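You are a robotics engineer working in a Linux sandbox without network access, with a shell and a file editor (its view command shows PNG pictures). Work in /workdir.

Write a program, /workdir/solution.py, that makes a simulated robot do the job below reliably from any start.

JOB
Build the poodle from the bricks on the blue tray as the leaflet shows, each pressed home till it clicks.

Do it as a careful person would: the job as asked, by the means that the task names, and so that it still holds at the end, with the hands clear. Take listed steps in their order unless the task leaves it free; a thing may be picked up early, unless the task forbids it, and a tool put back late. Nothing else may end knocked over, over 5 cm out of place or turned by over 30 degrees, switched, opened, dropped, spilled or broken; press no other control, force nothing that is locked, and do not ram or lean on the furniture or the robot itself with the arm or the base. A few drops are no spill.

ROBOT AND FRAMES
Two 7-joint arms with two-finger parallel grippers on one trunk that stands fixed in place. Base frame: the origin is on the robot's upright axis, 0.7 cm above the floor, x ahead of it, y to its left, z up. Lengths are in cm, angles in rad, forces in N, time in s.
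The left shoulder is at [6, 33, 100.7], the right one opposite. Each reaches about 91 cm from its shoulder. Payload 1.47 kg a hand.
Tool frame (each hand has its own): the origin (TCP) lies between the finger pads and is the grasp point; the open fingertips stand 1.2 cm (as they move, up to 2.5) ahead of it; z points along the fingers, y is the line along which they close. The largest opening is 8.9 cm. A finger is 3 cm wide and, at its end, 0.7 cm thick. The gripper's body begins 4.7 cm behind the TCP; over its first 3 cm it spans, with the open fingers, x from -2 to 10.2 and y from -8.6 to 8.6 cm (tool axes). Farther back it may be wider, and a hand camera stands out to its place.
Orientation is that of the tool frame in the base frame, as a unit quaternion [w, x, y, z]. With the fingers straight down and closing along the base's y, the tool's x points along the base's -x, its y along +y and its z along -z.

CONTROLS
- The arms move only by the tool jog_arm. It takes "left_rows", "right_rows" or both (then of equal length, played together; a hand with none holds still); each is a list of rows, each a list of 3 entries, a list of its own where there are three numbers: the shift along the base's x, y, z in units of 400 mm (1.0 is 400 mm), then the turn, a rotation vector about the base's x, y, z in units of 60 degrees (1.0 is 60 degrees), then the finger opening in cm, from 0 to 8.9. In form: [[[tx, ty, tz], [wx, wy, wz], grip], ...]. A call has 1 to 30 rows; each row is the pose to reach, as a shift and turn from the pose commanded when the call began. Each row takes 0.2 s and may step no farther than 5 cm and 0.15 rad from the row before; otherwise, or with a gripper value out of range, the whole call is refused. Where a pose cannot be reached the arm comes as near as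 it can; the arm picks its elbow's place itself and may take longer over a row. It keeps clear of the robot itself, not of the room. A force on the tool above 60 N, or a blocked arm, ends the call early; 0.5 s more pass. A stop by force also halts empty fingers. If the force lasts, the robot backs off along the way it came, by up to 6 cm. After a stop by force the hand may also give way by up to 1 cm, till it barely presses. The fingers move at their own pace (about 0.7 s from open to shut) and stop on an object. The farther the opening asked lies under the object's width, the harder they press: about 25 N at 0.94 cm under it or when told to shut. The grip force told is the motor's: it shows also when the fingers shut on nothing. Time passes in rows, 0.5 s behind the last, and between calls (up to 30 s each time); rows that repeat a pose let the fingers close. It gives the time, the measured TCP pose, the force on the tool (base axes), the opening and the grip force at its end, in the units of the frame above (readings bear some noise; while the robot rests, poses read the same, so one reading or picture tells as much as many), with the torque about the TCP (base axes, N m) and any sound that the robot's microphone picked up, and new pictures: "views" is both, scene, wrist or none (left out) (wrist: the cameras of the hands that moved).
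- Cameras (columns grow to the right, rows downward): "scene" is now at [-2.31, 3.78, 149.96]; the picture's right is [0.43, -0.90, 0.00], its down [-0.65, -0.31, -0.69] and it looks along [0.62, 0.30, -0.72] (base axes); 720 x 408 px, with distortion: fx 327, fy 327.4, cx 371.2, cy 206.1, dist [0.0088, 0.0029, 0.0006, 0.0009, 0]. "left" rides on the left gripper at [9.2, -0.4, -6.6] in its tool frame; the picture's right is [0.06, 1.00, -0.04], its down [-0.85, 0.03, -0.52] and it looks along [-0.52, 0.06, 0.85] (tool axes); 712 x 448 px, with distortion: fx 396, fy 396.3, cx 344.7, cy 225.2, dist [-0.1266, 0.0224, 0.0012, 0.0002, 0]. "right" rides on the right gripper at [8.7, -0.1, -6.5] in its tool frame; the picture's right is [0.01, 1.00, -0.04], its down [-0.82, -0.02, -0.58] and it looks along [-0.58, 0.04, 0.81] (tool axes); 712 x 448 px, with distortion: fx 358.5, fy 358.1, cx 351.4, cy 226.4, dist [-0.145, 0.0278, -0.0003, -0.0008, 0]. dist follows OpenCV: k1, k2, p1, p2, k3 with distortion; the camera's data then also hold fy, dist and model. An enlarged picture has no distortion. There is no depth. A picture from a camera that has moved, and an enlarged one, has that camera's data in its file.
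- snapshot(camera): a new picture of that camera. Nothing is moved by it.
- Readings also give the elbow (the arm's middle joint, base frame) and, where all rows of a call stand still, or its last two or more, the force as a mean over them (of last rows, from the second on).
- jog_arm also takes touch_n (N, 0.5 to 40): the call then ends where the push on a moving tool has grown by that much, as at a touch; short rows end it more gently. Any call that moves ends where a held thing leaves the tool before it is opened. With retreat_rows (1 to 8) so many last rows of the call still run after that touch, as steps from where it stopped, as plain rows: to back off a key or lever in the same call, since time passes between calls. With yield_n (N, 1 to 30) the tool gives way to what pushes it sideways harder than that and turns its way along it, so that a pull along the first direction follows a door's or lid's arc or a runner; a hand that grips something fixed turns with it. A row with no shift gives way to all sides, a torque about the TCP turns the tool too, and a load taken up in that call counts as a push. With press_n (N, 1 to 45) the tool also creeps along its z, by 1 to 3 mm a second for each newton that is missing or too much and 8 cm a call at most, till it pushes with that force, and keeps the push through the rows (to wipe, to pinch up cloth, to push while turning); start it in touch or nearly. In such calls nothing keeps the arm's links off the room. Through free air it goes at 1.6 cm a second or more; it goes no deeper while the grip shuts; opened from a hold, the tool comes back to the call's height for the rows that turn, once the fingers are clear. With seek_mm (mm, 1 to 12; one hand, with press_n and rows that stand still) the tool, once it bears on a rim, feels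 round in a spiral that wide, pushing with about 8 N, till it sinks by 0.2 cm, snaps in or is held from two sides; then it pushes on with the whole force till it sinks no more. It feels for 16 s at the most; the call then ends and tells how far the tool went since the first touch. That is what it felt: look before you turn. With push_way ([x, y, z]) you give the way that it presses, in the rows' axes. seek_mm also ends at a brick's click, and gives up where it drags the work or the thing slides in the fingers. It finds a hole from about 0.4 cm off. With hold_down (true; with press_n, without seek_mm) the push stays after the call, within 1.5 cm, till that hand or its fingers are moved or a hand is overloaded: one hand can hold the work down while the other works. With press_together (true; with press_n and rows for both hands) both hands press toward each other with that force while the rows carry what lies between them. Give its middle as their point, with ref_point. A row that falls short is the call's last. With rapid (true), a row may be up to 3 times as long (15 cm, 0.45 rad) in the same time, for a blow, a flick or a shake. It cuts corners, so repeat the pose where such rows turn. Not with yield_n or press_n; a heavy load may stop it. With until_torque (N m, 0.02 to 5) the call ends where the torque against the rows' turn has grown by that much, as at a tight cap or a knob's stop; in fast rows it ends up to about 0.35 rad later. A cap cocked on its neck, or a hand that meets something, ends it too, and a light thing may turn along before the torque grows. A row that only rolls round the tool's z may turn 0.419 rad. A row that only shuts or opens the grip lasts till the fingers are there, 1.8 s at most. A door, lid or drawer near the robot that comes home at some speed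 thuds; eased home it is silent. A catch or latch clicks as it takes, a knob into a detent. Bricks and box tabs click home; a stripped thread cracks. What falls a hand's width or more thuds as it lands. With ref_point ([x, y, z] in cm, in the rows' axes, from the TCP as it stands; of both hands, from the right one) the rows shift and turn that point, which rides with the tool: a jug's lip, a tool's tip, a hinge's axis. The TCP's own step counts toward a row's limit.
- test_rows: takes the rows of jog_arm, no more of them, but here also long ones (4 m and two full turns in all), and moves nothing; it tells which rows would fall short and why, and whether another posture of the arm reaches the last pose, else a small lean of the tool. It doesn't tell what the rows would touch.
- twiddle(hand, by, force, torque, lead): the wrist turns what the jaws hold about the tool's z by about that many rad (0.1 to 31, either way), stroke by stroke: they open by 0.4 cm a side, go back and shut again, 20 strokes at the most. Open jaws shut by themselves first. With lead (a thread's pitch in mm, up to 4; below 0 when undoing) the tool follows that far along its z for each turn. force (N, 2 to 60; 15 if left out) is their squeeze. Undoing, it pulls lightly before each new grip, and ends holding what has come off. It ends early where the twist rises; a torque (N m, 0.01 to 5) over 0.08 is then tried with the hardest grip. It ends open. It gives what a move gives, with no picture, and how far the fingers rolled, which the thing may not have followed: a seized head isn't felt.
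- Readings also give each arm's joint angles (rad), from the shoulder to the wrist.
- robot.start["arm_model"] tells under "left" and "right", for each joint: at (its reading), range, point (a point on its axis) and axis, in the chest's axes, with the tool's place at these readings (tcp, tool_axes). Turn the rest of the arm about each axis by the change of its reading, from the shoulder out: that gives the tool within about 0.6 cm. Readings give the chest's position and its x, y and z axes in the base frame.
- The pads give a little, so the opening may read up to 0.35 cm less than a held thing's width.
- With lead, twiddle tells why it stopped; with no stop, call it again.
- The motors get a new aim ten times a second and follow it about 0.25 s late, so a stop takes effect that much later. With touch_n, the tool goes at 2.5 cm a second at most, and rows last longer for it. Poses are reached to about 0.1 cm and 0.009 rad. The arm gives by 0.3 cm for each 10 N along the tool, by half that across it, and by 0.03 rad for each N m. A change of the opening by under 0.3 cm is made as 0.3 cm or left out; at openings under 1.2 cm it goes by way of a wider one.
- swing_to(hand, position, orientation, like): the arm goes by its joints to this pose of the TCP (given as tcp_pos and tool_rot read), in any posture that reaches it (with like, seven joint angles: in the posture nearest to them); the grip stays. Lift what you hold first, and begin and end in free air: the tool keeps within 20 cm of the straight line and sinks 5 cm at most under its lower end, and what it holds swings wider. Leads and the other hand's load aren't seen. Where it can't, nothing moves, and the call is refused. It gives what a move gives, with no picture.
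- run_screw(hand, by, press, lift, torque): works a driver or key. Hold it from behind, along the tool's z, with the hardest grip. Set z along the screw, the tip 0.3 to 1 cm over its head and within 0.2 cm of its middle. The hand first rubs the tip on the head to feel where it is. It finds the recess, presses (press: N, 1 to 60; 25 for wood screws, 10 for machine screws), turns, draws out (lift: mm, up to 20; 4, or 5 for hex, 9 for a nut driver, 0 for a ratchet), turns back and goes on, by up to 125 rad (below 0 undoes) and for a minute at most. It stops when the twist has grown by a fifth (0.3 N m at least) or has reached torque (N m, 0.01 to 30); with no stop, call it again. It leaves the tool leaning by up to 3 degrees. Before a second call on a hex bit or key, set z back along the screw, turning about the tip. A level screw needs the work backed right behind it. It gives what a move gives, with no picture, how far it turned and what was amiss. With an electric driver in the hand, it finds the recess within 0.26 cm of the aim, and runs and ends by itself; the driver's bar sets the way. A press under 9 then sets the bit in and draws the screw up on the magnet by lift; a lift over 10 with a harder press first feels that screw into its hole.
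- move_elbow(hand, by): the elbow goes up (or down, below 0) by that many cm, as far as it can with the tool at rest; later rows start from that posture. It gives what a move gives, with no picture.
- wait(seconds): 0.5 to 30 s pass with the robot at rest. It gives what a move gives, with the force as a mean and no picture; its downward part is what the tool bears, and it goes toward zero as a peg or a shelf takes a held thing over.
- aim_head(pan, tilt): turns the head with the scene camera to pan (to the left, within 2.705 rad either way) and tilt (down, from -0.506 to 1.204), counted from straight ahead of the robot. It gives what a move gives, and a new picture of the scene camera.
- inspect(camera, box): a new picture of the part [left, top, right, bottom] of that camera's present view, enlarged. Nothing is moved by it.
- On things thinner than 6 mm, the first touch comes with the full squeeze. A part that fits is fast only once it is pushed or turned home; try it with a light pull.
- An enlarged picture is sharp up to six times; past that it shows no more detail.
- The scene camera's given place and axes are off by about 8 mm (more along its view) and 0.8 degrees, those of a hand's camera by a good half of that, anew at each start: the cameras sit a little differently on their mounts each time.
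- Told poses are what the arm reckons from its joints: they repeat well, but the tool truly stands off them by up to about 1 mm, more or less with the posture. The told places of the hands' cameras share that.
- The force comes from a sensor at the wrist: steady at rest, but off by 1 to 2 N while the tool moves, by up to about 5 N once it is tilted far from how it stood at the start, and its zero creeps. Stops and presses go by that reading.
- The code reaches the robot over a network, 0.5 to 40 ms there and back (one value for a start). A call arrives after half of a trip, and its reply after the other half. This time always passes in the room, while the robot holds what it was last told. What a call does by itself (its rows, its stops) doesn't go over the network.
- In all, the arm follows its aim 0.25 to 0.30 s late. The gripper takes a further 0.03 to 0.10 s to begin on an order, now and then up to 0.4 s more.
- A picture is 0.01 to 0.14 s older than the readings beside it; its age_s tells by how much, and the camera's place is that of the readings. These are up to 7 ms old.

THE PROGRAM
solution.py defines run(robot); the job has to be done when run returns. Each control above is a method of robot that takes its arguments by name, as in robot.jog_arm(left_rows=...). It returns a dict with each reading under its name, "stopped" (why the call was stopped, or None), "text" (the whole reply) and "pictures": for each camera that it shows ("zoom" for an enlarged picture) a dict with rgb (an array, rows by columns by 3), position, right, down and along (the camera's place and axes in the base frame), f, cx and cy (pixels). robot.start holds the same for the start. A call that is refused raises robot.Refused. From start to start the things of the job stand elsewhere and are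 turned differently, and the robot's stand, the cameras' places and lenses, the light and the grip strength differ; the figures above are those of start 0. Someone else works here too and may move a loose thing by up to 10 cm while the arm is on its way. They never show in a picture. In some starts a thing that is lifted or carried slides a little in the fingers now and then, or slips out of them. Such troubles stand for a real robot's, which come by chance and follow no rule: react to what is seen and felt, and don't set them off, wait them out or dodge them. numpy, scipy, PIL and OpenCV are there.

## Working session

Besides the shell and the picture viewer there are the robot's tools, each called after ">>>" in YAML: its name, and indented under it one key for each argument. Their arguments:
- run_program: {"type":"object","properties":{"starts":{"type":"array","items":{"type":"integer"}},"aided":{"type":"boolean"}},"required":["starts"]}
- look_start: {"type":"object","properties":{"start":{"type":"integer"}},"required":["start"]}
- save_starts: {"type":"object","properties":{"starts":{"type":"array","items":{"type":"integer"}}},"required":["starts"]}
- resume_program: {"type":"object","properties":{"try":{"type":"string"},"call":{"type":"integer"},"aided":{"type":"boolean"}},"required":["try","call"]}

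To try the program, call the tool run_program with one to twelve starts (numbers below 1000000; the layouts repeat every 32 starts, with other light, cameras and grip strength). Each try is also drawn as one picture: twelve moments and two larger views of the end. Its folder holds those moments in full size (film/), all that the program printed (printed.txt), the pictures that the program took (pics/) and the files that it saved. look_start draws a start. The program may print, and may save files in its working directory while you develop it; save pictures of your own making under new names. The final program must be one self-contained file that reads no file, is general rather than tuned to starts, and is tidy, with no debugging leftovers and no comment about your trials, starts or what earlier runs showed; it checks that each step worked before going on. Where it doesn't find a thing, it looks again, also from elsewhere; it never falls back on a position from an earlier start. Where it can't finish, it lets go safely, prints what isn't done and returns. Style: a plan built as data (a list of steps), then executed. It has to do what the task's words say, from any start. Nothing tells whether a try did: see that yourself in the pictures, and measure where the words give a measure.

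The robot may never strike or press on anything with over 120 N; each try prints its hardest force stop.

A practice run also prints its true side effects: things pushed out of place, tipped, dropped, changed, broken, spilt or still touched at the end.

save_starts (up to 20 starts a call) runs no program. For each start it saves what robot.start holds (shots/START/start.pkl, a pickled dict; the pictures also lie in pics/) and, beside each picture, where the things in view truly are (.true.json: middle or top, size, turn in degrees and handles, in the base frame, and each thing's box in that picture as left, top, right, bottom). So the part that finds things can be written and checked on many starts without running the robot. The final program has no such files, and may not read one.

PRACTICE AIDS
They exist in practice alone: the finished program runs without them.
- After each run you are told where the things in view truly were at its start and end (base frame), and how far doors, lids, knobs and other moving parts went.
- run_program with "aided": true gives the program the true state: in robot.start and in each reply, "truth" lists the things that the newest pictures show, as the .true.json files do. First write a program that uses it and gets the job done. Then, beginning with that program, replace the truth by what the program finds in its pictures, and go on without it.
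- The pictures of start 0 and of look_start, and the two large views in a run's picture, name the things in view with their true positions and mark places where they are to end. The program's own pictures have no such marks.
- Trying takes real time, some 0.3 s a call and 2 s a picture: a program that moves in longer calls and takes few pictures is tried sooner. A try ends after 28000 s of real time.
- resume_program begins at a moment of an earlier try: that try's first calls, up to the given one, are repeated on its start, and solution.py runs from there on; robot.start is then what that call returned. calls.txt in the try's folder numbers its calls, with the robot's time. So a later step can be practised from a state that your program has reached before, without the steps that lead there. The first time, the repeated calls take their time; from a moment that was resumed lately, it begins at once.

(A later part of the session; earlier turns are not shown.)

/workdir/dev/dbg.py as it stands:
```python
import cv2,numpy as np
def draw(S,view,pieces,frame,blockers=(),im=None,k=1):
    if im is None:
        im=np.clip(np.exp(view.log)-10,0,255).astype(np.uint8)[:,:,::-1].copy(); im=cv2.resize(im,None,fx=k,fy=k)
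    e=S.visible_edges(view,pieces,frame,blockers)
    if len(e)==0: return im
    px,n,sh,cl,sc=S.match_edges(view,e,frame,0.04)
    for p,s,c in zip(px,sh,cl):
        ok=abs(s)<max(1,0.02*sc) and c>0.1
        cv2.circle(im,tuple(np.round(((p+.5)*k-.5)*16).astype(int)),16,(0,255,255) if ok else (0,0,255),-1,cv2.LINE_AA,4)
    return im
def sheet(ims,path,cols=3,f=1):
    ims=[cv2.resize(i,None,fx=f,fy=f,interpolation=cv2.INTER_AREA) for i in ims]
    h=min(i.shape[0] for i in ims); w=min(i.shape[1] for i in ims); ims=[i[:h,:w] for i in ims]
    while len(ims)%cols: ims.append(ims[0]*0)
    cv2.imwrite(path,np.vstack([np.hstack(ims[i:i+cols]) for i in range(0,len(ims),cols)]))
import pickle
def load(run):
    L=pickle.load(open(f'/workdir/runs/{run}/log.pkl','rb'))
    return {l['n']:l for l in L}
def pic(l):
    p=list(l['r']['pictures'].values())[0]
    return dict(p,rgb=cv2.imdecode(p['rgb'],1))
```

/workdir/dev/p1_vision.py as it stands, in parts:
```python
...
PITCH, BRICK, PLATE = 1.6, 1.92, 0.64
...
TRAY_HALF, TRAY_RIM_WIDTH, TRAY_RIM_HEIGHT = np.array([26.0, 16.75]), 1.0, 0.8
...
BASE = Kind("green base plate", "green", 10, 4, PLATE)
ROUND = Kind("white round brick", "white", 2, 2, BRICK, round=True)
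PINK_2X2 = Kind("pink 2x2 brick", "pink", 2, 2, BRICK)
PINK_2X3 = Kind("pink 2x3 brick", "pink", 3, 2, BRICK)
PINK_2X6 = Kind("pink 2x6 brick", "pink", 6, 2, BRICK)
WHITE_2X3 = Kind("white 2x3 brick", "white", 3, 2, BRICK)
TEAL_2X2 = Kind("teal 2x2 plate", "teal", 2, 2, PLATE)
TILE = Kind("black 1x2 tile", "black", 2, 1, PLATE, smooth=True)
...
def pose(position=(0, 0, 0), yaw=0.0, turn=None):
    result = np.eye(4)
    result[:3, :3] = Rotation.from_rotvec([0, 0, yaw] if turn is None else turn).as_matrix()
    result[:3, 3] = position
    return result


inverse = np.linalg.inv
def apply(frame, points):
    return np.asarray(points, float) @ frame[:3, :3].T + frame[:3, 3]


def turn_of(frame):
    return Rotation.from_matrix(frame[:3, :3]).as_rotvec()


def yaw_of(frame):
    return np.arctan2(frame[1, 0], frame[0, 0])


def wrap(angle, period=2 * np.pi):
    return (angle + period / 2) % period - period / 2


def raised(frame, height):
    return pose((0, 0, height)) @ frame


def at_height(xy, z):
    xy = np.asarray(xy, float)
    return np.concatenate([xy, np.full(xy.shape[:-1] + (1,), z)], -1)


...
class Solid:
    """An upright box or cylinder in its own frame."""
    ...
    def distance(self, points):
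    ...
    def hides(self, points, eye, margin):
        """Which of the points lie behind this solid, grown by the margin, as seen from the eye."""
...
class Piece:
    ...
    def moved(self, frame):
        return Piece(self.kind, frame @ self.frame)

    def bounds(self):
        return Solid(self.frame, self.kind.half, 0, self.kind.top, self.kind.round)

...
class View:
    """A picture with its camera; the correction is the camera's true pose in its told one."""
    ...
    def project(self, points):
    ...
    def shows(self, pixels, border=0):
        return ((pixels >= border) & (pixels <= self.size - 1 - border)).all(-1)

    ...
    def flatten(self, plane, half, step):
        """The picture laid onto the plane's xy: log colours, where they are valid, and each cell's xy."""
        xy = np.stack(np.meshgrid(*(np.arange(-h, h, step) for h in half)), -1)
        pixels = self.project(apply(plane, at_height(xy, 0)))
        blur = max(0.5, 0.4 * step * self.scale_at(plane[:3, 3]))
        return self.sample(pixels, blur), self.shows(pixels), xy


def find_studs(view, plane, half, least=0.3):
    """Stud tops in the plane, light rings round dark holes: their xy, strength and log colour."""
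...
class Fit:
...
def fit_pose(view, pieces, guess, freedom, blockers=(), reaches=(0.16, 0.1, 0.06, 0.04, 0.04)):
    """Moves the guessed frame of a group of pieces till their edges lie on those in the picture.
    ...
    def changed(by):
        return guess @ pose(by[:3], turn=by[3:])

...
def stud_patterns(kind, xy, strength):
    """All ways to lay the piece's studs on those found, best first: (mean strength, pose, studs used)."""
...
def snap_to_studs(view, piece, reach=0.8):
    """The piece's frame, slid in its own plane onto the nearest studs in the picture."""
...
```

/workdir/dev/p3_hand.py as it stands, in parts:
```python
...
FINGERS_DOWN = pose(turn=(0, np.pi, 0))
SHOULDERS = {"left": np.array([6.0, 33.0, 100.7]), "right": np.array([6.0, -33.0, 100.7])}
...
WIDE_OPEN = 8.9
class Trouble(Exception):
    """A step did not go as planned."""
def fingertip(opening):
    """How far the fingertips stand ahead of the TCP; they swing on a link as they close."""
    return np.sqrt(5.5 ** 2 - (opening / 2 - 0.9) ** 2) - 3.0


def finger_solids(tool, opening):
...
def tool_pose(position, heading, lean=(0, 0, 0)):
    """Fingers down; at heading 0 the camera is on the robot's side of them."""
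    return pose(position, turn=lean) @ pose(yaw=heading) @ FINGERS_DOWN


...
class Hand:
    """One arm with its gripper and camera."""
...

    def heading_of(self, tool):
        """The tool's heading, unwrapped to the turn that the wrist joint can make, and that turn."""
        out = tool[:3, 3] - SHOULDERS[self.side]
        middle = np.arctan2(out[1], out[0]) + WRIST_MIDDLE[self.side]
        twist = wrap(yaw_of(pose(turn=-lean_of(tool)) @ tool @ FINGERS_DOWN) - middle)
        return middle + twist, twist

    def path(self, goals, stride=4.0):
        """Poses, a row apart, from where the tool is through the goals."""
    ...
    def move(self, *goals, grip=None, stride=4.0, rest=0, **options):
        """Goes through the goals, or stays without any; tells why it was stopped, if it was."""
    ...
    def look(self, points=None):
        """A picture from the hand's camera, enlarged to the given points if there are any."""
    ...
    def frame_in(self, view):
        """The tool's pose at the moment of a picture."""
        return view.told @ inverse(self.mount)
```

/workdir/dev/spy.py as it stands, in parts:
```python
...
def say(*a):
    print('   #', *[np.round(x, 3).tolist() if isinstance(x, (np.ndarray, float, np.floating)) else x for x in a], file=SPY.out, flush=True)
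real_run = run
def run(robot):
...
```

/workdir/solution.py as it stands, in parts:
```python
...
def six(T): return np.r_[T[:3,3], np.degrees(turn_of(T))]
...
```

View /workdir/dev/b.png

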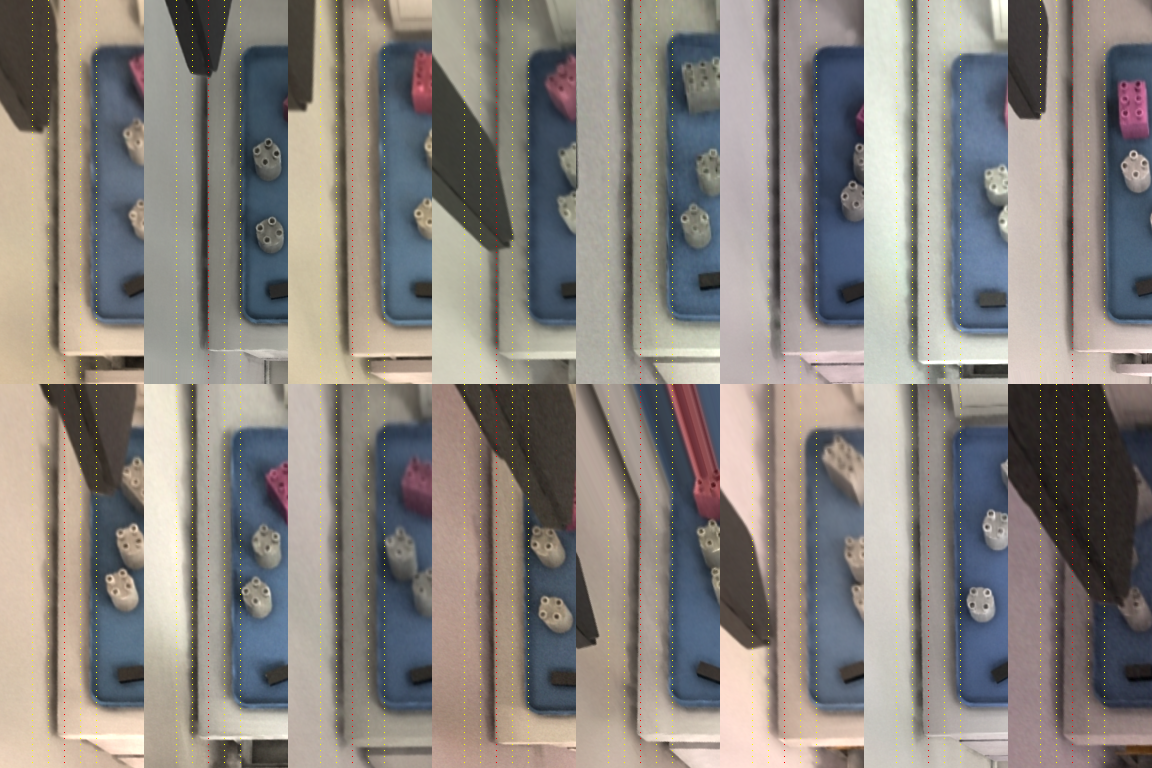

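```bash
cd /workdir
cat > dev/p2_find.py <<'E'

# ---------------------------------------------------------------- finding things

# log(red / green) and log(blue / green), less those of the tray in the same picture
TINTS = {"blue": (0, 0), "white": (0.23, -0.25), "pink": (0.65, -0.03), "teal": (-0.35, -0.22),
         "green": (-0.33, -0.64)}
ON_TRAY = (0.5, 0.5, 0.08, 0.005, 0.005, 0.2)
ANYHOW = (1, 1, 1, 0.1, 0.1, 0.2)


def tint_of(log_colours):
    return log_colours[..., [0, 2]] - log_colours[..., 1:2]


def colour_names(log_colours, tray_colour):
    gaps = tint_of(log_colours - tray_colour)[..., None, :] - np.array(list(TINTS.values()))
    return np.array(list(TINTS))[np.linalg.norm(gaps, axis=-1).argmin(-1)]


def rectangles(mask, xy, speck=3):
    """For each patch of the mask, largest first: the pose (x along its length) and half sizes of its outline."""
    mask = cv2.morphologyEx(mask.astype(np.uint8), cv2.MORPH_OPEN, np.ones((speck, speck), np.uint8))
    count, labels, stats, _ = cv2.connectedComponentsWithStats(cv2.dilate(mask, np.ones((3, 3), np.uint8)))
    found = []
    for label in sorted(range(1, count), key=lambda i: -stats[i, cv2.CC_STAT_AREA])[:12]:
        centre, size, degrees = cv2.minAreaRect(xy[(labels == label) & (mask > 0)].astype(np.float32))
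        found.append((pose((*centre, 0), np.radians(degrees + 90 * (size[1] > size[0]))), np.sort(size)[::-1] / 2))
    return found


def facing(frame, yaw):
    """The frame, turned half round if that brings it nearer to the yaw."""
    return frame @ pose(yaw=np.pi * (abs(wrap(yaw_of(frame) - yaw)) > np.pi / 2))


def find_tray_and_plate(view, height):
    """The outlines (frame, half sizes) of the blue tray and the green plate, were they at that height."""
    plane = pose(at_height(view.eye[:2] + 30 * view.frame[:2, 2], height))
    flat, valid, xy = view.flatten(plane, (36, 50), 0.2)
    flat = cv2.GaussianBlur(flat, (0, 0), 1)
    blueness = flat[..., 2] - flat[..., 0]
    blue = valid & (blueness > np.percentile(blueness[valid], [25, 90]).mean())
    for tray, tray_half in rectangles(blue, xy, 7)[:1]:
        inside = valid & (Solid(tray, tray_half, -1, 1).distance(at_height(xy, 0)) < 0)
        green = inside & (colour_names(flat, np.median(flat[inside & blue], 0)) == "green")
        for plate, half in rectangles(green, xy):
            if 4 < half[0] < 14 and 1.8 < half[0] / half[1] < 3.3:
                return [(facing(plane @ frame, -np.pi / 2), size) for frame, size in ((tray, tray_half), (plate, half))]
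    raise Trouble("the blue tray with the green base plate is not in sight")


def rescaled(frame, eye, factor):
    """The frame moved along its line of sight to that many times its distance."""
    return pose((frame[:3, 3] - eye) * (factor - 1)) @ frame


def measure_bare_plate(view, guess, fingers):
    """The base plate's pose from a rough guess; the spacing of its studs tells its distance."""
    tops = raised(guess, BASE.top)
    xy, _, _ = find_studs(view, tops, BASE.half + 1, 0.4)
    gaps = np.linalg.norm(xy[None] - xy[:, None], axis=2)
    gaps = gaps[np.abs(gaps - PITCH) < 0.3]
    if len(gaps) > 20:
        guess = raised(rescaled(tops, view.eye, PITCH / gaps.mean()), -BASE.top)
    return measure(view, Piece(BASE, guess), ANYHOW, fingers)


def measure(view, piece, freedom, blockers):
    """The pose of a single piece that lies about where it is expected."""
    alone = [Piece(piece.kind, np.eye(4))]
    if piece.kind.smooth:
        return fit_pose(view, alone, piece.frame, freedom, blockers, (0.3, 0.2, 0.1, 0.06, 0.04, 0.04))
    return fit_pose(view, alone, snap_to_studs(view, piece), freedom, blockers)


def corners(piece, margin):
    reach = piece.kind.half + margin
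    return apply(piece.frame, [[x * reach[0], y * reach[1], z] for x in (-1, 1) for y in (-1, 1)
                               for z in (0, piece.kind.top)])


def in_plain_sight(view, points, blockers):
    return view.shows(view.project(points)).all() and not any(b.hides(points, view.eye, 0.1).any() for b in blockers)


def find_loose_pieces(view, tray, area, half, blockers):
    """The pieces that stand on the tray within the area, a frame on its floor with these half sizes."""
    flat, valid, xy = view.flatten(raised(area, PLATE / 2), half, 0.08)
    floor = apply(area, at_height(xy, 0))
    valid &= tray.distance(floor) < 0
    tray_colour = np.median(flat[valid], 0)
    found = []

    def keep(kind, fit):
        piece = Piece(kind, fit.frame)
        outline = apply(piece.frame, at_height((kind.half + 0.7) * [[1, 1], [1, -1], [-1, 1], [-1, -1]], kind.top))
        good = fit.support > 0.55 and in_plain_sight(view, outline, blockers)
        if good:
            found.append(piece)
        return good

    for kinds in ((PINK_2X6, PINK_2X3, PINK_2X2, WHITE_2X3, ROUND), (TEAL_2X2,)):
        studs, strength, colours = find_studs(view, raised(area, kinds[0].top), half, 0.33)
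        names = colour_names(colours, tray_colour)
        for kind in kinds:
            pool = np.flatnonzero(names == kind.colour)
            for score, frame, used in stud_patterns(kind, studs[pool], strength[pool]):
                complete = len(used) >= 0.9 * len(kind.studs) and (names[pool[used]] == kind.colour).all()
                if complete and score > 0.4:
                    keep(kind, fit_pose(view, [Piece(kind, np.eye(4))], area @ frame, ON_TRAY, blockers))
                    names[pool[used]] = "taken"
    flat = cv2.GaussianBlur(flat, (0, 0), 1)
    dark = valid & (colour_names(flat, tray_colour) == "white") & ((flat - tray_colour)[..., 2] < -0.4)
    for frame, size in rectangles(dark, xy, 5):
        if np.abs(size - TILE.half - 0.1).max() < 0.45:
            keep(TILE, measure(view, Piece(TILE, area @ frame), ON_TRAY, blockers))
    return found

E
cat > dev/p4_build.py <<'E'

# ---------------------------------------------------------------- the plan


@dataclass(frozen=True)
class Step:
    """One piece of the leaflet. Stud columns count from 0 at the plate's tail end."""
    panel: int
    part: str
    kind: Kind
    column: float
    level: float
    crosswise: bool = False
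    stand_off: float = 0.0

    @property
    def seat(self):
        return pose(((self.column - (BASE.columns - 1) / 2) * PITCH, 0, self.level), np.pi / 2 * self.crosswise)


PLAN = [
    Step(2, "hind paw", ROUND, 1.5, PLATE),
    Step(2, "front paw", ROUND, 5.5, PLATE),
    Step(3, "hind leg", PINK_2X2, 1.5, PLATE + BRICK),
    Step(3, "front leg", PINK_2X2, 5.5, PLATE + BRICK),
    Step(4, "body", PINK_2X6, 3.5, PLATE + 2 * BRICK),
    Step(5, "tail", ROUND, 1.5, PLATE + 3 * BRICK),
    Step(5, "chest", WHITE_2X3, 5.0, PLATE + 3 * BRICK),
    Step(6, "collar", TEAL_2X2, 5.5, PLATE + 4 * BRICK),
    Step(7, "head", PINK_2X3, 6.0, 2 * PLATE + 4 * BRICK),
    Step(8, "topknot", ROUND, 5.5, 2 * PLATE + 5 * BRICK),
    Step(8, "nose", TILE, 7.0, 2 * PLATE + 5 * BRICK, crosswise=True, stand_off=0.2),
]

# ---------------------------------------------------------------- choosing a grasp

JAW_PLAY = 0.9
ARM_REACH, WRIST_BACK, WRIST_ASIDE = 63.6, 24.7, 7.6


def overreach(tool):
    """By how much the wrist would lie beyond the left arm's easy reach."""
    out = apply(tool, (0, 0, -WRIST_BACK)) - SHOULDERS["left"]
    along = out @ tool[:3, 2]
    return np.hypot(np.sqrt(out @ out - along ** 2) - WRIST_ASIDE, along) - ARM_REACH


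def within_reach(tool, pivot=None):
    """The pose, leaning toward the shoulder about the pivot as far as it must to be reached."""
    pivot = tool[:3, 3] if pivot is None else pivot
    axis = np.cross(pivot - SHOULDERS["left"], (0, 0, 1))
    nod = pose(pivot, turn=0.02 * axis / np.linalg.norm(axis)) @ pose(-pivot)
    for _ in range(30):
        if overreach(tool) < -1:
            break
        tool = nod @ tool
    return tool


def finger_points(opening):
    tip = fingertip(opening)
    return np.array([[x, side * (opening / 2 + out), tip - up] for x in np.linspace(-1.5, 1.5, 7) for side in (-1, 1)
                     for out, up in ((0, 0), (0.7, 0), (0.7, 0.9), (0, 1.8), (1.4, 1.8), (1.4, 3))])


def body_points(opening):
    """Points on the gripper's links, camera, housing and wrist, in the tool frame."""
    links = [[x, side * (4.3 + opening / 2), z] for x in (-2, 2) for side in (-1, 1) for z in (-4.5, -8)]
    camera = [[x, y, z] for x in (5, 8.5, 12) for y in (-4.5, 0, 4.5) for z in (-4.5, -11)]
    wrist = [[5.5 * np.cos(a), 5.5 * np.sin(a), z] for a in np.arange(12) * np.pi / 6 for z in (-11, -28)]
    return np.array(links + camera + wrist)


def clearance(points, solids):
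    return min([solid.distance(points).min() for solid in solids], default=9)


def squeeze_cost(gap, wanted):
    """Grows gently as a gap falls under what is wanted, and steeply once it is gone."""
    return 3 * max(1 - gap / wanted, 0) ** 2 + 30 * (gap < 0)


@dataclass
class Grasp:
    tool: np.ndarray
    held: np.ndarray
    width: float
    tip_height: float
    cost: float


def holds(kind):
    """The ways to hold a piece: (tool pose in the piece's frame, width between the jaws, tip height, cost)."""
    tip_height = 0.8 if kind.height > PLATE else 0.1
    for degrees in range(0, 360, 15 if kind.round else 90):
        across = degrees % 180 == 0
        width, length = 2 * (kind.half[::-1] if across else kind.half)
        for shift in (0, -0.2 * length, 0.2 * length) if width < 6 else ():
            for lean in (0, -0.08, 0.08, -0.16, 0.16, -0.28, 0.28):
                tips = pose(yaw=np.radians(degrees)) @ pose((shift, 0, tip_height + 1.5 * abs(np.sin(lean))))
                tool = tips @ pose(turn=(0, lean, 0)) @ FINGERS_DOWN @ pose((0, 0, -fingertip(width)))
                cost = 8 * abs(lean) + 1.2 * (shift != 0) + 1.0 * (degrees % 90 != 0) + 1.0 * (abs(width - 3.2) > 1)
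                yield tool, width, tip_height, cost


# ---------------------------------------------------------------- building

HOVER, POISE = 4.2, 0.7


class Builder:
    def __init__(self, robot):
        self.robot = robot
        self.hand = Hand(robot, "left")
        self.tray = None
        self.base = None
        self.built = [Piece(BASE, np.eye(4))]
        self.loose = []

    # -- what is known

    @property
    def floor(self):
        return self.tray.frame[2, 3]

    def model_solids(self):
        return [piece.moved(self.base).bounds() for piece in self.built]

    def rim_solids(self):
        (x, y), t = self.tray.half, TRAY_RIM_WIDTH / 2
        return [Solid(self.tray.frame @ pose((side * a, side * b, 0)), np.array(half), -1, TRAY_RIM_HEIGHT)
                for side in (-1, 1) for a, b, half in ((x - t, 0, (t, y)), (0, y - t, (x, t)))]

    def fingers_in(self, view):
        return finger_solids(self.hand.frame_in(view), self.hand.opening)

    def travel(self, *goals, **options):
        """Rises clear of the model and crosses to the goals, at a height where nothing is in the way."""
        safe = self.base[2, 3] + max(piece.position[2] + piece.kind.top for piece in self.built) + 5
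        safe = max(safe, self.base[2, 3] + 8)
        lifted = [within_reach(raised(tool, safe - tool[2, 3])) for tool in (self.hand.frame, goals[0])
                  if tool[2, 3] < safe - 0.5]
        self.expect_free(self.hand.move(*lifted, *goals, rest=1, **options))

    @staticmethod
    def expect_free(stopped):
        if stopped:
            raise Trouble(stopped)

    # -- getting ready

    def park_right_hand(self):
        right = Hand(self.robot, "right")
        if right.position[1] > -30:
            self.expect_free(right.move(tool_pose((32, -38, max(right.position[2], 120)), 0)))

    def find_plate_roughly(self):
        start = self.hand.position
        for shift in ((0, 0, 0), (0, -12, 6), (-6, -6, 10), (8, -18, 8)):
            if any(shift):
                self.hand.move(tool_pose(start + shift, -0.2), grip=WIDE_OPEN, rest=1)
            view = self.hand.look()
            try:
                _, (frame, half) = find_tray_and_plate(view, start[2] - 28)
            except Trouble:
                continue
            return raised(rescaled(frame, view.eye, BASE.half[0] / half[0]), -PLATE)
        raise Trouble("the blue tray with the green base plate was not found")

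    def overview(self, height=33):
        """A wide picture of the whole tray."""
        position = apply(self.base, (0, -5, height))
        self.travel(tool_pose(position, self.forward_heading(position, self.base)), grip=WIDE_OPEN)
        return self.hand.look()

    @staticmethod
    def forward_heading(position, frame):
        out = position - SHOULDERS["left"]
        return min(wrap(yaw_of(frame) + np.pi / 2), np.arctan2(out[1], out[0]) + 0.25)

    def sight_plate(self):
        view = self.hand.look(corners(Piece(BASE, self.base), 1.5))
        fit = measure_bare_plate(view, self.base, self.fingers_in(view))
        say('plate', six(fit.frame), fit.support)  #DBG
        if fit.support < 0.5:
            raise Trouble("the base plate's studs are not where its outline was")
        self.base = fit.frame
        return view.told, inverse(view.frame) @ fit.frame

    def calibrate(self):
        """Finds the camera's true place on the hand from views of the plate, and the height by touch."""
        hand = self.hand
        self.base = self.find_plate_roughly()
        wide = self.overview()
        self.base = raised(find_tray_and_plate(wide, self.base[2, 3] + PLATE)[1][0], -PLATE)
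        self.sight_plate()
        sights = []
        for x, y, turn in ((0, 2, 1.3), (-2, 0, -np.pi), (0, -2, -np.pi / 2), (3, 0, 0)):
            self.travel(tool_pose(apply(self.base, (x, y, 11)), yaw_of(self.base) + turn))
            sights.append(self.sight_plate())
        jaws = 3 * PITCH - 0.7
        touch = tool_pose(apply(self.base, (0, 0, BASE.top + fingertip(jaws))), yaw_of(self.base))
        self.expect_free(hand.move(raised(touch, 1.6), grip=jaws))
        if not hand.move(raised(touch, -1.6), stride=0.15, touch_n=3):
            raise Trouble("the base plate was not felt")
        floor = hand.position[2] - fingertip(jaws) - BASE.top
        hand.move(raised(hand.frame, 3))

        def misfit(values):
            correction, plate = pose(values[:3], turn=values[3:6]), pose((*values[6:8], floor), values[8])
            errors = [inverse(plate) @ told @ correction @ seen for told, seen in sights]
            return np.r_[np.ravel([(error[:3, 3] / 0.06, turn_of(error) / 0.003) for error in errors]),
                         values[:3] / 0.5, values[3:6] / 0.01]

        result = least_squares(misfit, np.r_[np.zeros(6), self.base[:2, 3], yaw_of(self.base)])
        say('calib', result.x, floor, np.abs(result.fun).max(), result.fun.round(1))  #DBG
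        if np.abs(result.fun).max() > 5:
            raise Trouble("the views of the base plate do not agree")
        hand.correction = pose(result.x[:3], turn=result.x[3:6])
        self.base = pose((*result.x[6:8], floor), result.x[8])
        wide.frame = wide.told @ hand.correction
        (frame, half), _ = find_tray_and_plate(wide, floor + TRAY_RIM_HEIGHT / 2)
        self.tray = Solid(raised(frame, -TRAY_RIM_HEIGHT / 2), half, -50, 50)
        say('tray', six(self.tray.frame), half)  #DBG

    def survey(self):
        """Looks over the tray, a quarter at a time, for the loose pieces."""
        self.loose = []
        quarter = self.tray.half / 2
        for x, y in ((-1, -1), (1, -1), (1, 1), (-1, 1)):
            area = self.tray.frame @ pose((*(quarter - 0.5) * (x, y), 0))
            position = apply(area, (-4 * x, -2.5, 28))
            self.travel(within_reach(tool_pose(position, self.forward_heading(position, area))), grip=WIDE_OPEN)
            self.scan(area, quarter + (5, 4))
        say('survey', [(p.kind.name, p.position.round(1).tolist()) for p in self.loose])  #DBG

    def scan(self, area, half):
        """Looks at a part of the tray and notes the pieces there."""
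        view = self.hand.look(apply(area, at_height(half * [[1, 0], [-1, 0], [0, 1], [0, -1]], 1)))
        found = find_loose_pieces(view, self.tray, area, half + 2, self.fingers_in(view) + self.model_solids())
        found = [piece for piece in found if clearance(piece.position, self.model_solids()[:1]) > 0.5]
        self.loose = found + [old for old in self.loose if clearance(old.position, [p.bounds() for p in found]) > 0.5]
        return found

    # -- picking up

    def overhang_cost(self, points):
        """Beyond the tray stand a wall, the leaflet and toys; the hand is to stay over the tray."""
        x, y, _ = apply(inverse(self.tray.frame), points).T
        left, right, far = -x.min() - self.tray.half[0], x.max() - self.tray.half[0], y.max() - self.tray.half[1]
        return squeeze_cost(4.2 - left, 1.5) + squeeze_cost(4 - right, 3) + squeeze_cost(7.5 - far, 4)

    def choose_grasp(self, step, piece):
        """The hold that leaves most room, both on the tray and on the model."""
        model = self.model_solids()
        near = [other.bounds() for other in self.loose
                if other is not piece and np.linalg.norm(other.position - piece.position) < 13]
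        around = near + self.rim_solids() + model
        seat = Piece(step.kind, self.base @ step.seat)
        best = None
        for hold, width, tip_height, cost in sorted(holds(step.kind), key=lambda way: way[3]):
            if best and cost > best.cost:
                break
            fingers, body = finger_points(width + JAW_PLAY), body_points(width + JAW_PLAY)
            placing = seat.frame @ hold
            eye = (placing @ self.hand.mount)[:3, 3]
            cost += squeeze_cost(clearance(apply(placing, fingers), model[1:]) + 0.1, 0.2)
            cost += 4 * np.mean(np.any([solid.hides(corners(seat, 0), eye, -0.5) for solid in model], 0))
            cost += squeeze_cost(2.6 - abs(self.hand.heading_of(placing)[1]), 0.3)
            cost += 0.3 * (placing[:3, 0] @ self.base[:3, 0] + 1)
            for turn in np.arange(0, 6.2, step.kind.symmetry):
                tool = piece.frame @ pose(yaw=turn) @ hold
                heading, twist = self.hand.heading_of(tool)
                total = (cost + squeeze_cost(2.85 - abs(twist + 0.1), 0.3) + squeeze_cost(-overreach(tool), 0.3)
                         + 0.1 * abs(heading - self.hand.heading_of(placing)[0]))
                if best and total > best.cost:
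                    continue
                total += (squeeze_cost(clearance(apply(tool, fingers), around), 0.6)
                          + squeeze_cost(clearance(apply(tool, body), model), 2)
                          + self.overhang_cost(apply(tool, body)))
                if not best or total < best.cost:
                    best = Grasp(tool, inverse(hold), width, tip_height, total)
        return best

    def look_closely(self, piece, heading):
        """Goes over a piece and measures it and its neighbours; None if it is no longer there."""
        over = tool_pose(piece.position + (0, 0, 14), heading)
        self.travel(within_reach(over, piece.position), grip=6.0)
        self.loose.remove(piece)
        found = self.scan(pose(at_height(piece.position[:2], self.floor), heading), np.full(2, piece.kind.half[0] + 3.5))
        same = [other for other in found if other.kind == piece.kind]
        return min(same, key=lambda other: np.linalg.norm(other.position - piece.position), default=None)

    def select(self, step):
        """Finds the piece of the step's kind that is easiest to take, and how to take it."""
        if not any(piece.kind == step.kind for piece in self.loose):
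            self.survey()
        options = [(self.choose_grasp(step, piece), piece) for piece in self.loose if piece.kind == step.kind]
        if not options:
            raise Trouble(f"no {step.kind.name} stands on the tray")
        grasp, piece = min(options, key=lambda option: option[0].cost)
        seen = self.look_closely(piece, self.hand.heading_of(grasp.tool)[0])
        if seen is None:
            raise Trouble(f"the {step.kind.name} is no longer where it was")
        say('close', seen.position, 'moved', seen.position - piece.position)  #DBG
        return self.choose_grasp(step, seen)

    def pick_up(self, grasp):
        """Takes the piece and gives its pose in the tool frame."""
        hand, opening = self.hand, grasp.width + JAW_PLAY
        say('grasp', six(FINGERS_DOWN @ grasp.held), 'cost', grasp.cost, 'heading', np.array(hand.heading_of(grasp.tool)), 'over', overreach(grasp.tool))  #DBG
        above = raised(grasp.tool, ROUND.top + 0.5 - grasp.tip_height)
        self.travel(within_reach(raised(above, 5)), above, grip=opening)
        goal = grasp.tool
        if grasp.tip_height < 0.5:
            if not hand.move(raised(goal, -0.6), stride=0.3, touch_n=3) or hand.position[2] > goal[2, 3] + 0.2:
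                raise Trouble("the fingertips did not meet the tray beside the piece")
            say('tray felt at', hand.position[2] - goal[2, 3])  #DBG
            lift = grasp.tip_height + max(fingertip(grasp.width) - fingertip(opening), 0)
            goal = raised(goal, hand.position[2] + lift - goal[2, 3])
            hand.move(goal)
        elif hand.move(goal, stride=0.5, touch_n=4):
            raise Trouble("the fingers met something on the way down")
        lying = goal @ grasp.held
        hand.move(grip=0)
        if abs(hand.opening - grasp.width) > 0.35:
            raise Trouble("the fingers did not close on the piece")
        held = inverse(hand.frame) @ lying
        held[1, 3] = 0
        self.expect_free(hand.move(above))
        return held

    # -- putting on

    def measure_held(self, view, kind, held):
        tool = self.hand.frame_in(view)
        freedom = (0.3, 0.3, 0.05, 0.02, 0.02, 0.02) if kind.smooth else ANYHOW
        fit = measure(view, Piece(kind, tool @ held), freedom, self.fingers_in(view))
        say('held', six(FINGERS_DOWN @ inverse(tool) @ fit.frame), 'change', six(inverse(tool @ held) @ fit.frame), fit.support)  #DBG
        if fit.support < 0.45:
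            raise Trouble("the piece does not sit in the fingers as it should")
        return inverse(tool) @ fit.frame

    def measure_model(self, view, blockers, freedom=(0.5, 0.5, 0.1, 0.004, 0.004, 0.1)):
        fit = fit_pose(view, self.built, self.base, freedom, blockers)
        say('model', six(fit.frame), 'change', six(inverse(self.base) @ fit.frame), fit.support)  #DBG
        if fit.support < 0.45:
            raise Trouble("the model is not where it was")
        self.base = fit.frame

    def line_up(self, step, held):
        """Brings the held piece just over its studs, by the camera; gives its measured pose in the hand."""
        hand, kind = self.hand, step.kind

        def aim(height, stand_off=0.0):
            return self.base @ pose((stand_off, 0, height)) @ step.seat @ inverse(held)

        def blockers():
            return self.fingers_in(view) + [Piece(kind, hand.frame_in(view) @ held).bounds()]

        self.travel(aim(HOVER))
        view = hand.look(corners(Piece(kind, hand.frame @ held), 0.8))
        held = self.measure_held(view, kind, held)
        view = hand.look(np.vstack([corners(piece.moved(self.base), 0.5) for piece in self.built]))
        self.measure_model(view, blockers())
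        self.expect_free(hand.move(aim(HOVER - 1, step.stand_off), aim(POISE, step.stand_off), stride=1, rest=2))
        view = hand.look(corners(Piece(kind, self.base @ step.seat), 2))
        held = self.measure_held(view, kind, held)
        say('rel', six(inverse(self.base @ step.seat) @ hand.frame_in(view) @ held))  #DBG
        for _ in range(3):
            if np.linalg.norm((aim(POISE) - hand.frame)[:2, 3]) < 0.04:
                break
            hand.move(aim(POISE), rest=1)
        return held

    def press_home(self, step, held):
        hand = self.hand
        home = self.base @ step.seat @ inverse(held)
        hand.move(raised(home, -0.3), stride=0.1, touch_n=3)
        say('touch', (hand.frame - home)[:3, 3])  #DBG
        clicked = hand.heard("click")
        for force in (14, 22, 32, 42):
            if clicked:
                break
            hand.move(rest=5, press_n=force, yield_n=1.5, push_way=[0, 0, -1])
            clicked = hand.heard("click")
        say('pressed', (hand.frame - home)[:3, 3], clicked)  #DBG
        hand.move(rest=3, press_n=2, yield_n=1.5, push_way=[0, 0, -1])
        if not clicked:
            raise Trouble("the piece did not click")

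    def let_go(self, width):
        self.hand.move(grip=width + JAW_PLAY)
        self.hand.move(raised(self.hand.frame, 5))

    def check_seated(self, step):
        piece = Piece(step.kind, step.seat)
        view = self.hand.look(corners(piece.moved(self.base), 2.5))
        self.measure_model(view, self.fingers_in(view) + [piece.moved(self.base).bounds()])
        fit = measure(view, piece.moved(self.base), ON_TRAY if step.kind.smooth else ANYHOW, self.fingers_in(view))
        say('seated', six(inverse(self.base @ step.seat) @ fit.frame), fit.support)  #DBG
        self.built.append(piece)

    def carry_out(self, step):
        say('=====', step.part)  #DBG
        grasp = self.select(step)
        held = self.line_up(step, self.pick_up(grasp))
        self.press_home(step, held)
        self.let_go(grasp.width)
        self.check_seated(step)


def run(robot):
    builder = Builder(robot)
    try:
        builder.park_right_hand()
        builder.calibrate()
        builder.survey()
        for step in PLAN:
            builder.carry_out(step)
        builder.overview(30)
    except Trouble as trouble:
        print("TROUBLE", trouble)
        builder.hand.look()
E
python3 - <<'E'
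p='/workdir/dev/p3_hand.py'; s=open(p).read()
s=s.replace('''    def heading_of(self, tool):''','''    def heard(self, sound):
        return sound in str(self.reading.get("heard", ""))

    def heading_of(self, tool):''')
open(p,'w').write(s)
p='/workdir/dev/spy.py'; s=open(p).read()
s=s.replace("real_run = run","def six(T): return np.r_[T[:3,3].round(2), np.degrees(turn_of(T)).round(1)]\nreal_run = run").replace("np.round(x, 3)","np.round(x, 3)")
open(p,'w').write(s)
E
cat > dev/build.sh <<'E'
#!/bin/bash
cd /workdir
if [ "$1" = final ]; then cat dev/p1_vision.py dev/p2_find.py dev/p3_hand.py dev/p4_build.py | grep -v '#DBG$' > solution.py
else cat dev/p1_vision.py dev/p2_find.py dev/p3_hand.py dev/p4_build.py $1 dev/spy.py > solution.py; fi
python3 -c "import solution" && wc -l solution.py
E
chmod +x dev/build.sh; dev/build.sh
cat > dev/t5.py <<'E'
import sys,pickle,json,time; sys.path.insert(0,'.'); sys.path.insert(0,'dev')
from solution import *; from dbg import *
np.set_printoptions(precision=2,suppress=True,linewidth=160)
for i in range(20):
    s=pickle.load(open(f'shots/{i}/start.pkl','rb')); v=View(s['pictures']['left'])
    th=[t for c in ('left','scene','right') for t in json.load(open(f'shots/{i}/pics/000_{c}.true.json'))['things'] if 'base' in t['name']]
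    try: (tf,thalf),(f,h)=find_tray_and_plate(v,s['left_tcp_pos'][2]-28)
    except Trouble as e: print(i,e); continue
    f=raised(rescaled(f,v.eye,BASE.half[0]/h[0]),-PLATE)
    fit=measure_bare_plate(v,f,[]); z=fit.frame[2,3]
    (tf,thalf),_=find_tray_and_plate(v,z+.4); tray=Solid(raised(tf,-.4),thalf,-50,50); t=time.time()
    P=find_loose_pieces(v,tray,tray.frame,thalf,[])
    print(i,f[:3,3]-[*th[0]['centre'][:2],th[0]['foot_top_z'][0]] if th else '',fit.frame[:3,3]-f[:3,3],round(fit.support,2),thalf,len(P),round(time.time()-t,1))
E
python3 dev/t5.py
```

```text
1051 solution.py
0 [ 0.22 -0.03 -0.68] [-0.26  0.13  0.57] 0.65 [26.24 17.18] 6 0.7
1 [ 0.54 -0.71 -0.46] [-0.36  0.37  0.69] 0.83 [26.27 16.88] 11 0.9
2 [-0.17 -0.19  0.39] [ 0.14 -0.08 -0.  ] 0.67 [26.23 17.22] 7 0.7
3 [ 0.13 -0.57 -0.88] [-0.16  0.03  0.46] 0.73 [26.27 17.19] 2 0.6
4 [ 0.24 -0.3  -0.21] [-0.67  0.44  1.12] 0.67 [25.93 15.1 ] 4 0.5
5 [-0.09 -0.05  0.1 ] [ 0.07 -0.06  0.06] 0.78 [26.21 16.99] 11 0.8
6 [-0.65 -0.06 -1.01] [-0.73  0.61  1.63] 0.69 [26.03 16.84] 7 0.7
7 [ 0.1  -0.73 -0.12] [-0.06  0.17  0.33] 0.88 [26.46 17.17] 9 0.8
8  [-0.24  0.32  0.66] 0.79 [25.66 17.28] 6 0.8
9 [ 0.08 -0.16 -0.18] [-0.22  0.09  0.46] 0.76 [26.25 16.95] 9 0.8
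10 [ 0.01  0.31 -0.26] [-0.15  0.22  0.49] 0.7 [26.15 17.11] 7 0.7
11  [-0.57  0.28  1.05] 0.7 [26.13 17.08] 4 0.6
12 [-0.43  0.19  0.14] [-0.01  0.09  0.28] 0.69 [27.2 16.2] 2 0.6
13 [-0.57 -0.39 -0.21] [-0.06  0.04  0.3 ] 0.84 [26.26 17.04] 9 0.7
14 [-0.06 -0.2  -0.75] [ 0.09 -0.01  0.14] 0.8 [26.3  17.08] 9 0.8
15  [-0.14  0.25  0.6 ] 0.83 [25.92 16.78] 11 0.8
16  [-0.35  0.34  1.17] 0.86 [25.88 16.72] 10 0.8
17 [ 0.41 -0.04 -0.85] [-0.62  0.23  0.93] 0.73 [26.34 17.06] 5 0.6
18 [ 0.66 -0.15 -0.56] [-0.33  0.37  0.9 ] 0.83 [26.07 16.99] 9 0.8
19 [ 0.61  0.55 -1.21] [-0.81 -0.13  1.11] 0.72 [26.23 12.95] 1 0.4
```

>>> run_program:
  starts: [0]

```text
start 0: the program ran to its end; ended at 57 s after 44 calls; force stops 0; side effects: none; picture: runs/008_start0/film.png
truly, at the start (base frame, cm): white round brick middle [55.6, 46.9, 90.9], turned -125.0 degrees; white round brick middle [48.9, 8.8, 90.9], turned -25.0 degrees; pink two-by-two brick middle [64.2, 14.4, 90.9], turned 15.0 degrees; pink two-by-two brick middle [55.4, 12.4, 90.9], turned -133.0 degrees; pink two-by-six brick middle [61.5, 25.1, 90.9], turned 175.0 degrees; white two-by-three brick middle [59.7, 38.6, 90.9], turned -109.0 degrees; white round brick middle [46.3, 45.5, 90.9], turned -29.0 degrees; teal two-by-two building plate middle [64.1, 8.8, 90.2], turned 148.0 degrees; pink two-by-three brick middle [62.8, 46.3, 90.9], turned -149.0 degrees; black one-by-two building tile middle [39.0, 45.8, 90.0], turned -59.0 degrees; white round brick middle [41.8, 8.0, 90.9], turned -72.0 degrees; green base plate middle [45.0, 25.8, 90.2], turned -85.0 degrees; blue play tray middle [53.0, 26.7, 89.9], turned -85.0 degrees; red ring middle [61.6, -10.2, 100.2], turned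 -43.0 degrees; orange ring middle [61.6, -10.2, 98.1], turned -43.0 degrees
truly, at the end (base frame, cm): white round brick middle [44.5, 30.6, 91.5], turned 5.0 degrees; pink two-by-two brick middle [64.2, 14.4, 90.9], turned 15.0 degrees; pink two-by-two brick middle [55.4, 12.4, 90.9], turned -133.0 degrees; pink two-by-six brick middle [61.5, 25.1, 90.9], turned 175.0 degrees; white round brick middle [46.4, 45.5, 90.9], turned -29.0 degrees; teal two-by-two building plate middle [64.1, 8.8, 90.2], turned 148.0 degrees; black one-by-two building tile middle [39.0, 45.8, 90.0], turned -59.0 degrees; white round brick middle [41.8, 8.0, 90.9], turned -72.0 degrees; green base plate middle [44.9, 25.8, 90.2], turned -85.0 degrees; red ring middle [61.6, -10.2, 100.2], turned -43.0 degrees; blue play tray middle [53.0, 26.7, 89.9], turned -85.0 degrees; orange ring middle [61.6, -10.2, 98.1], turned -43.0 degrees; yellow ring middle [61.6, -10.2, 95.9], turned -43.0 degrees; green ring middle [61.6, -10.2, 93.8], turned -43.0 degrees; blue ring middle [61.6, -10.2, 91.7], turned -43.0 degrees; stacking rings middle [61.6, -10.2, 96.0], turned -43.0 degrees
truly, parts that move: top drawer slides from 0 (shut) to 400 (open) mm: 40.5 at the start, 40.5 to 40.5 on the way, 40.5 at the end
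TROUBLE the white round brick is no longer where it was
```

```bash
cd /workdir; cat > dev/tr.sh <<'E'
#!/bin/bash
# compact trace: tr.sh RUN
grep -v -E ' (inspect|snapshot) ' /workdir/runs/$1/trace.txt | sed -E "s/ \(left hand\): the force on the tool changed.*//; s/[a-z_]+\/[a-z_]+\/([a-z_]+)/\1/; s/, 'yield_n.*\]\}//; s/  +/ /g; s/, /,/g" | cut -c1-${2:-200}
E
chmod +x dev/tr.sh; dev/tr.sh 008_start0 600 | grep -v -E 'travel'
cat > dev/show.py <<'E'
import sys; sys.path.insert(0,'/workdir/dev')
from dbg import *
M=load(sys.argv[1]); ns=[n for n in M if M[n]['r']['pictures']]
sel=[ns[int(a)] if a.startswith('-') else int(a) for a in sys.argv[2:]]
print(sel); sheet([pic(M[n])['rgb'][:,:,::-1] for n in sel],'/workdir/dev/b.png',min(3,len(sel)) if len(sel)!=4 else 2,0.7 if len(sel)>2 else 1)
E
python3 dev/show.py 008_start0 -1
```

```text
0 0.0 start p [29.86,35.39,119.66] F [0.0,0.0,0.0] w 8.88 
 # plate [45.05,26.07,89.6,0.2,-0.0,-85.3] 0.994
 # plate [45.03,26.05,89.57,0.2,-0.2,-85.4] 0.977
 # plate [44.65,25.88,89.55,0.3,0.3,-85.4] 0.989
 # plate [44.85,25.57,89.56,-0.3,0.3,-85.4] 0.962
 # plate [45.2,25.8,89.58,-0.2,-0.2,-85.4] 0.965
14 20.7 calibrate d=[0.01,3.26,-5.95] g=4.1 p [45.13,25.78,94.62] F [0.1,0.0,0.0] w 4.08 
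15 23.9 calibrate {'touch_n': 3} d=[0.07,0.04,-3.19] g=4.1 p [45.26,25.85,93.16] F [0.0,0.2,0.6] w 4.08 ["stopped in row 13
16 24.6 calibrate d=[0.0,0.0,3.0] g=4.1 p [45.24,25.9,96.15] F [-0.5,0.1,-0.1] w 4.08 
 # calib [-0.248,0.107,-0.159,0.005,0.0,0.0,44.918,25.831,-1.49] 89.712 0.533 [0.4,-0.0,0.1,-0.4,0.4,0.1,-0.0,-0.1,-0.3,0.1,0.4,-0.1,0.0,-0.3,-0.1,-0.5,0.0,0.1,-0.4,0.3,0.3,-0.3,0.3,-0.1,-0.5,0.2,-0.3,0.5,0.0,0.0]
 # tray [52.96,26.74,89.71,0.0,0.0,-84.9] [26.186,16.949]
 # survey [('pink 2x6 brick',[61.4,25.1,89.7]),('pink 2x3 brick',[62.8,46.3,89.7]),('white 2x3 brick',[59.6,38.6,89.7]),('white round brick',[55.6,47.0,89.7]),('pink 2x2 brick',[55.3,12.4,89.7]),('pink 2x2 brick',[64.2,14.4,89.7]),('teal 2x2 plate',[64.0,8.7,89.7]),('white round brick',[41.7,8.0,89.7]),('white round brick',[48.8,8.8,89.7]),('white round brick',[46.4,45.4,89.7]),('black 1x2 tile',[39.0,45.9,89.7])]
 # ===== hind paw
 # close [48.824,8.835,89.719] moved [0.058,0.046,-0.013]
 # grasp [0.0,0.0,-3.26,0.0,0.0,0.0] cost 0.052 heading [-2.012,1.102] over -18.732
28 42.2 carry_out/pick_up {'touch_n': 4} d=[-0.03,0.02,-1.98] g=4.1 p [48.85,8.88,93.01] F [0.4,0.2,-0.1] w 4.08 
29 43.1 carry_out/pick_up d=[0.0,0.0,0.0] g=0.0 p [48.85,8.89,93.01] F [0.3,0.0,-0.1] w 3.16 
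30 43.8 carry_out/pick_up d=[-0.02,-0.04,2.02] g=0.0 p [48.78,8.82,95.09] F [0.3,0.0,-0.3] w 3.16 
 # held [0.08,-0.03,-3.3,-0.1,-0.3,0.5] change [0.02,-0.03,-0.01,0.1,-0.1,0.3] 0.816
 # model [44.84,25.82,89.72,-0.1,-0.0,-85.4] change [0.01,-0.08,0.01,-0.1,-0.1,0.0] 0.92
34 48.0 carry_out/line_up d=[-0.08,-0.03,-3.47] g=0.0 p [44.46,30.66,94.32] F [0.3,-0.1,0.0] w 3.16 
 # held [0.07,-0.04,-3.29,-0.2,-0.3,0.4] change [-0.01,-0.01,0.01,-0.1,-0.1,-0.1] 0.844
 # rel [-0.03,-0.03,0.69,-0.1,0.1,-0.1]
36 50.0 carry_out/press_home {'touch_n': 3} d=[0.02,-0.0,-0.98] g=0.0 p [44.51,30.66,93.93] F [0.2,0.0,0.0] w 3.16 ["stopped in row 7
 # touch [0.026,0.0,0.292]
37 51.7 carry_out/press_home {'press_n': 14 d=[0.0,0.0,0.0] g=0.0 p [44.62,30.67,93.63] F [-1.5,-0.4,13.3] w 3.16 ['heard: click']
 # pressed [0.136,0.01,-0.008] True
38 53.1 carry_out/press_home {'press_n': 2 d=[0.0,0.0,0.0] g=0.0 p [44.42,30.67,93.62] F [1.1,-0.1,2.5] w 3.16 
39 54.0 carry_out/let_go d=[0.0,0.0,0.0] g=4.1 p [44.4,30.67,93.47] F [0.2,-0.1,0.1] w 4.05 
40 54.9 carry_out/let_go d=[0.0,0.0,5.0] g=4.1 p [44.37,30.65,98.5] F [0.2,0.0,-0.2] w 4.05 
 # model [44.73,25.86,89.78,-0.1,0.0,-85.6] change [-0.05,-0.11,0.07,0.0,0.1,-0.2] 0.917
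 # seated [0.04,0.01,-0.03,0.2,-0.2,0.1] 0.946
 # ===== front paw
[44]
```

View /workdir/dev/b.png

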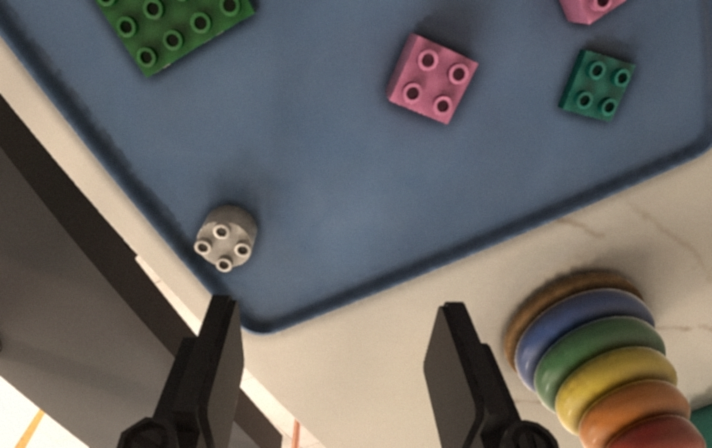

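```bash
cd /workdir
python3 - <<'E'
p='/workdir/dev/p4_build.py'; s=open(p).read()
s=s.replace('''        return self.choose_grasp(step, seen)
''','''        self.loose.remove(seen)
        return self.choose_grasp(step, seen)
''')
s=s.replace('''        fit = fit_pose(view, self.built, self.base, freedom, blockers)
''','''        guesses = self.base, snap_to_studs(view, Piece(BASE, self.base))
        fit = max((fit_pose(view, self.built, guess, freedom, blockers) for guess in guesses), key=lambda f: f.support)
''')
open(p,'w').write(s)
E
dev/build.sh
```

```text
1053 solution.py
```

>>> run_program:
  starts: [0]

```text
start 0: the program ran to its end; ended at 175 s after 140 calls; force stops 0; side effects: the hand isn't clear of poodle; picture: runs/009_start0/film.png
truly, at the start (base frame, cm): white round brick middle [55.6, 46.9, 90.9], turned -125.0 degrees; white round brick middle [48.9, 8.8, 90.9], turned -25.0 degrees; pink two-by-two brick middle [64.2, 14.4, 90.9], turned 15.0 degrees; pink two-by-two brick middle [55.4, 12.4, 90.9], turned -133.0 degrees; pink two-by-six brick middle [61.5, 25.1, 90.9], turned 175.0 degrees; white two-by-three brick middle [59.7, 38.6, 90.9], turned -109.0 degrees; white round brick middle [46.3, 45.5, 90.9], turned -29.0 degrees; teal two-by-two building plate middle [64.1, 8.8, 90.2], turned 148.0 degrees; pink two-by-three brick middle [62.8, 46.3, 90.9], turned -149.0 degrees; black one-by-two building tile middle [39.0, 45.8, 90.0], turned -59.0 degrees; white round brick middle [41.8, 8.0, 90.9], turned -72.0 degrees; green base plate middle [45.0, 25.8, 90.2], turned -85.0 degrees; blue play tray middle [53.0, 26.7, 89.9], turned -85.0 degrees; red ring middle [61.6, -10.2, 100.2], turned -43.0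 degrees; orange ring middle [61.6, -10.2, 98.1], turned -43.0 degrees
truly, at the end (base frame, cm): white round brick middle [55.6, 46.9, 90.9], turned -125.0 degrees; white round brick middle [44.0, 30.5, 91.5], turned 5.0 degrees; pink two-by-two brick middle [44.0, 30.5, 93.5], turned 5.0 degrees; pink two-by-two brick middle [44.6, 24.1, 93.4], turned -175.0 degrees; pink two-by-six brick middle [44.3, 27.3, 95.4], turned -85.0 degrees; white two-by-three brick middle [59.7, 38.6, 90.9], turned -109.0 degrees; white round brick middle [44.0, 30.5, 97.3], turned 95.0 degrees; teal two-by-two building plate middle [64.1, 8.8, 90.2], turned 148.0 degrees; pink two-by-three brick middle [62.9, 46.3, 90.9], turned -149.0 degrees; black one-by-two building tile middle [39.0, 45.8, 90.0], turned -59.0 degrees; white round brick middle [44.6, 24.1, 91.5], turned 5.0 degrees; blue play tray middle [53.0, 26.7, 89.9], turned -85.0 degrees; green base plate middle [44.4, 25.7, 90.2], turned -85.0 degrees; brick poodle leaflet middle [81.8, 28.2, 102.6], turned -87.0 degrees; top drawer middle [52.3, 9.3, 75.8], slid to 4.05 (shut 0.0, open 40.0); red ring middle [61.6, -10.2, 100.2], turned -43.0 degrees
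truly, parts that move: top drawer slides from 0 (shut) to 400 (open) mm: 40.5 at the start, 40.5 to 40.5 on the way, 40.5 at the end
TROUBLE the fingers met something on the way down
```

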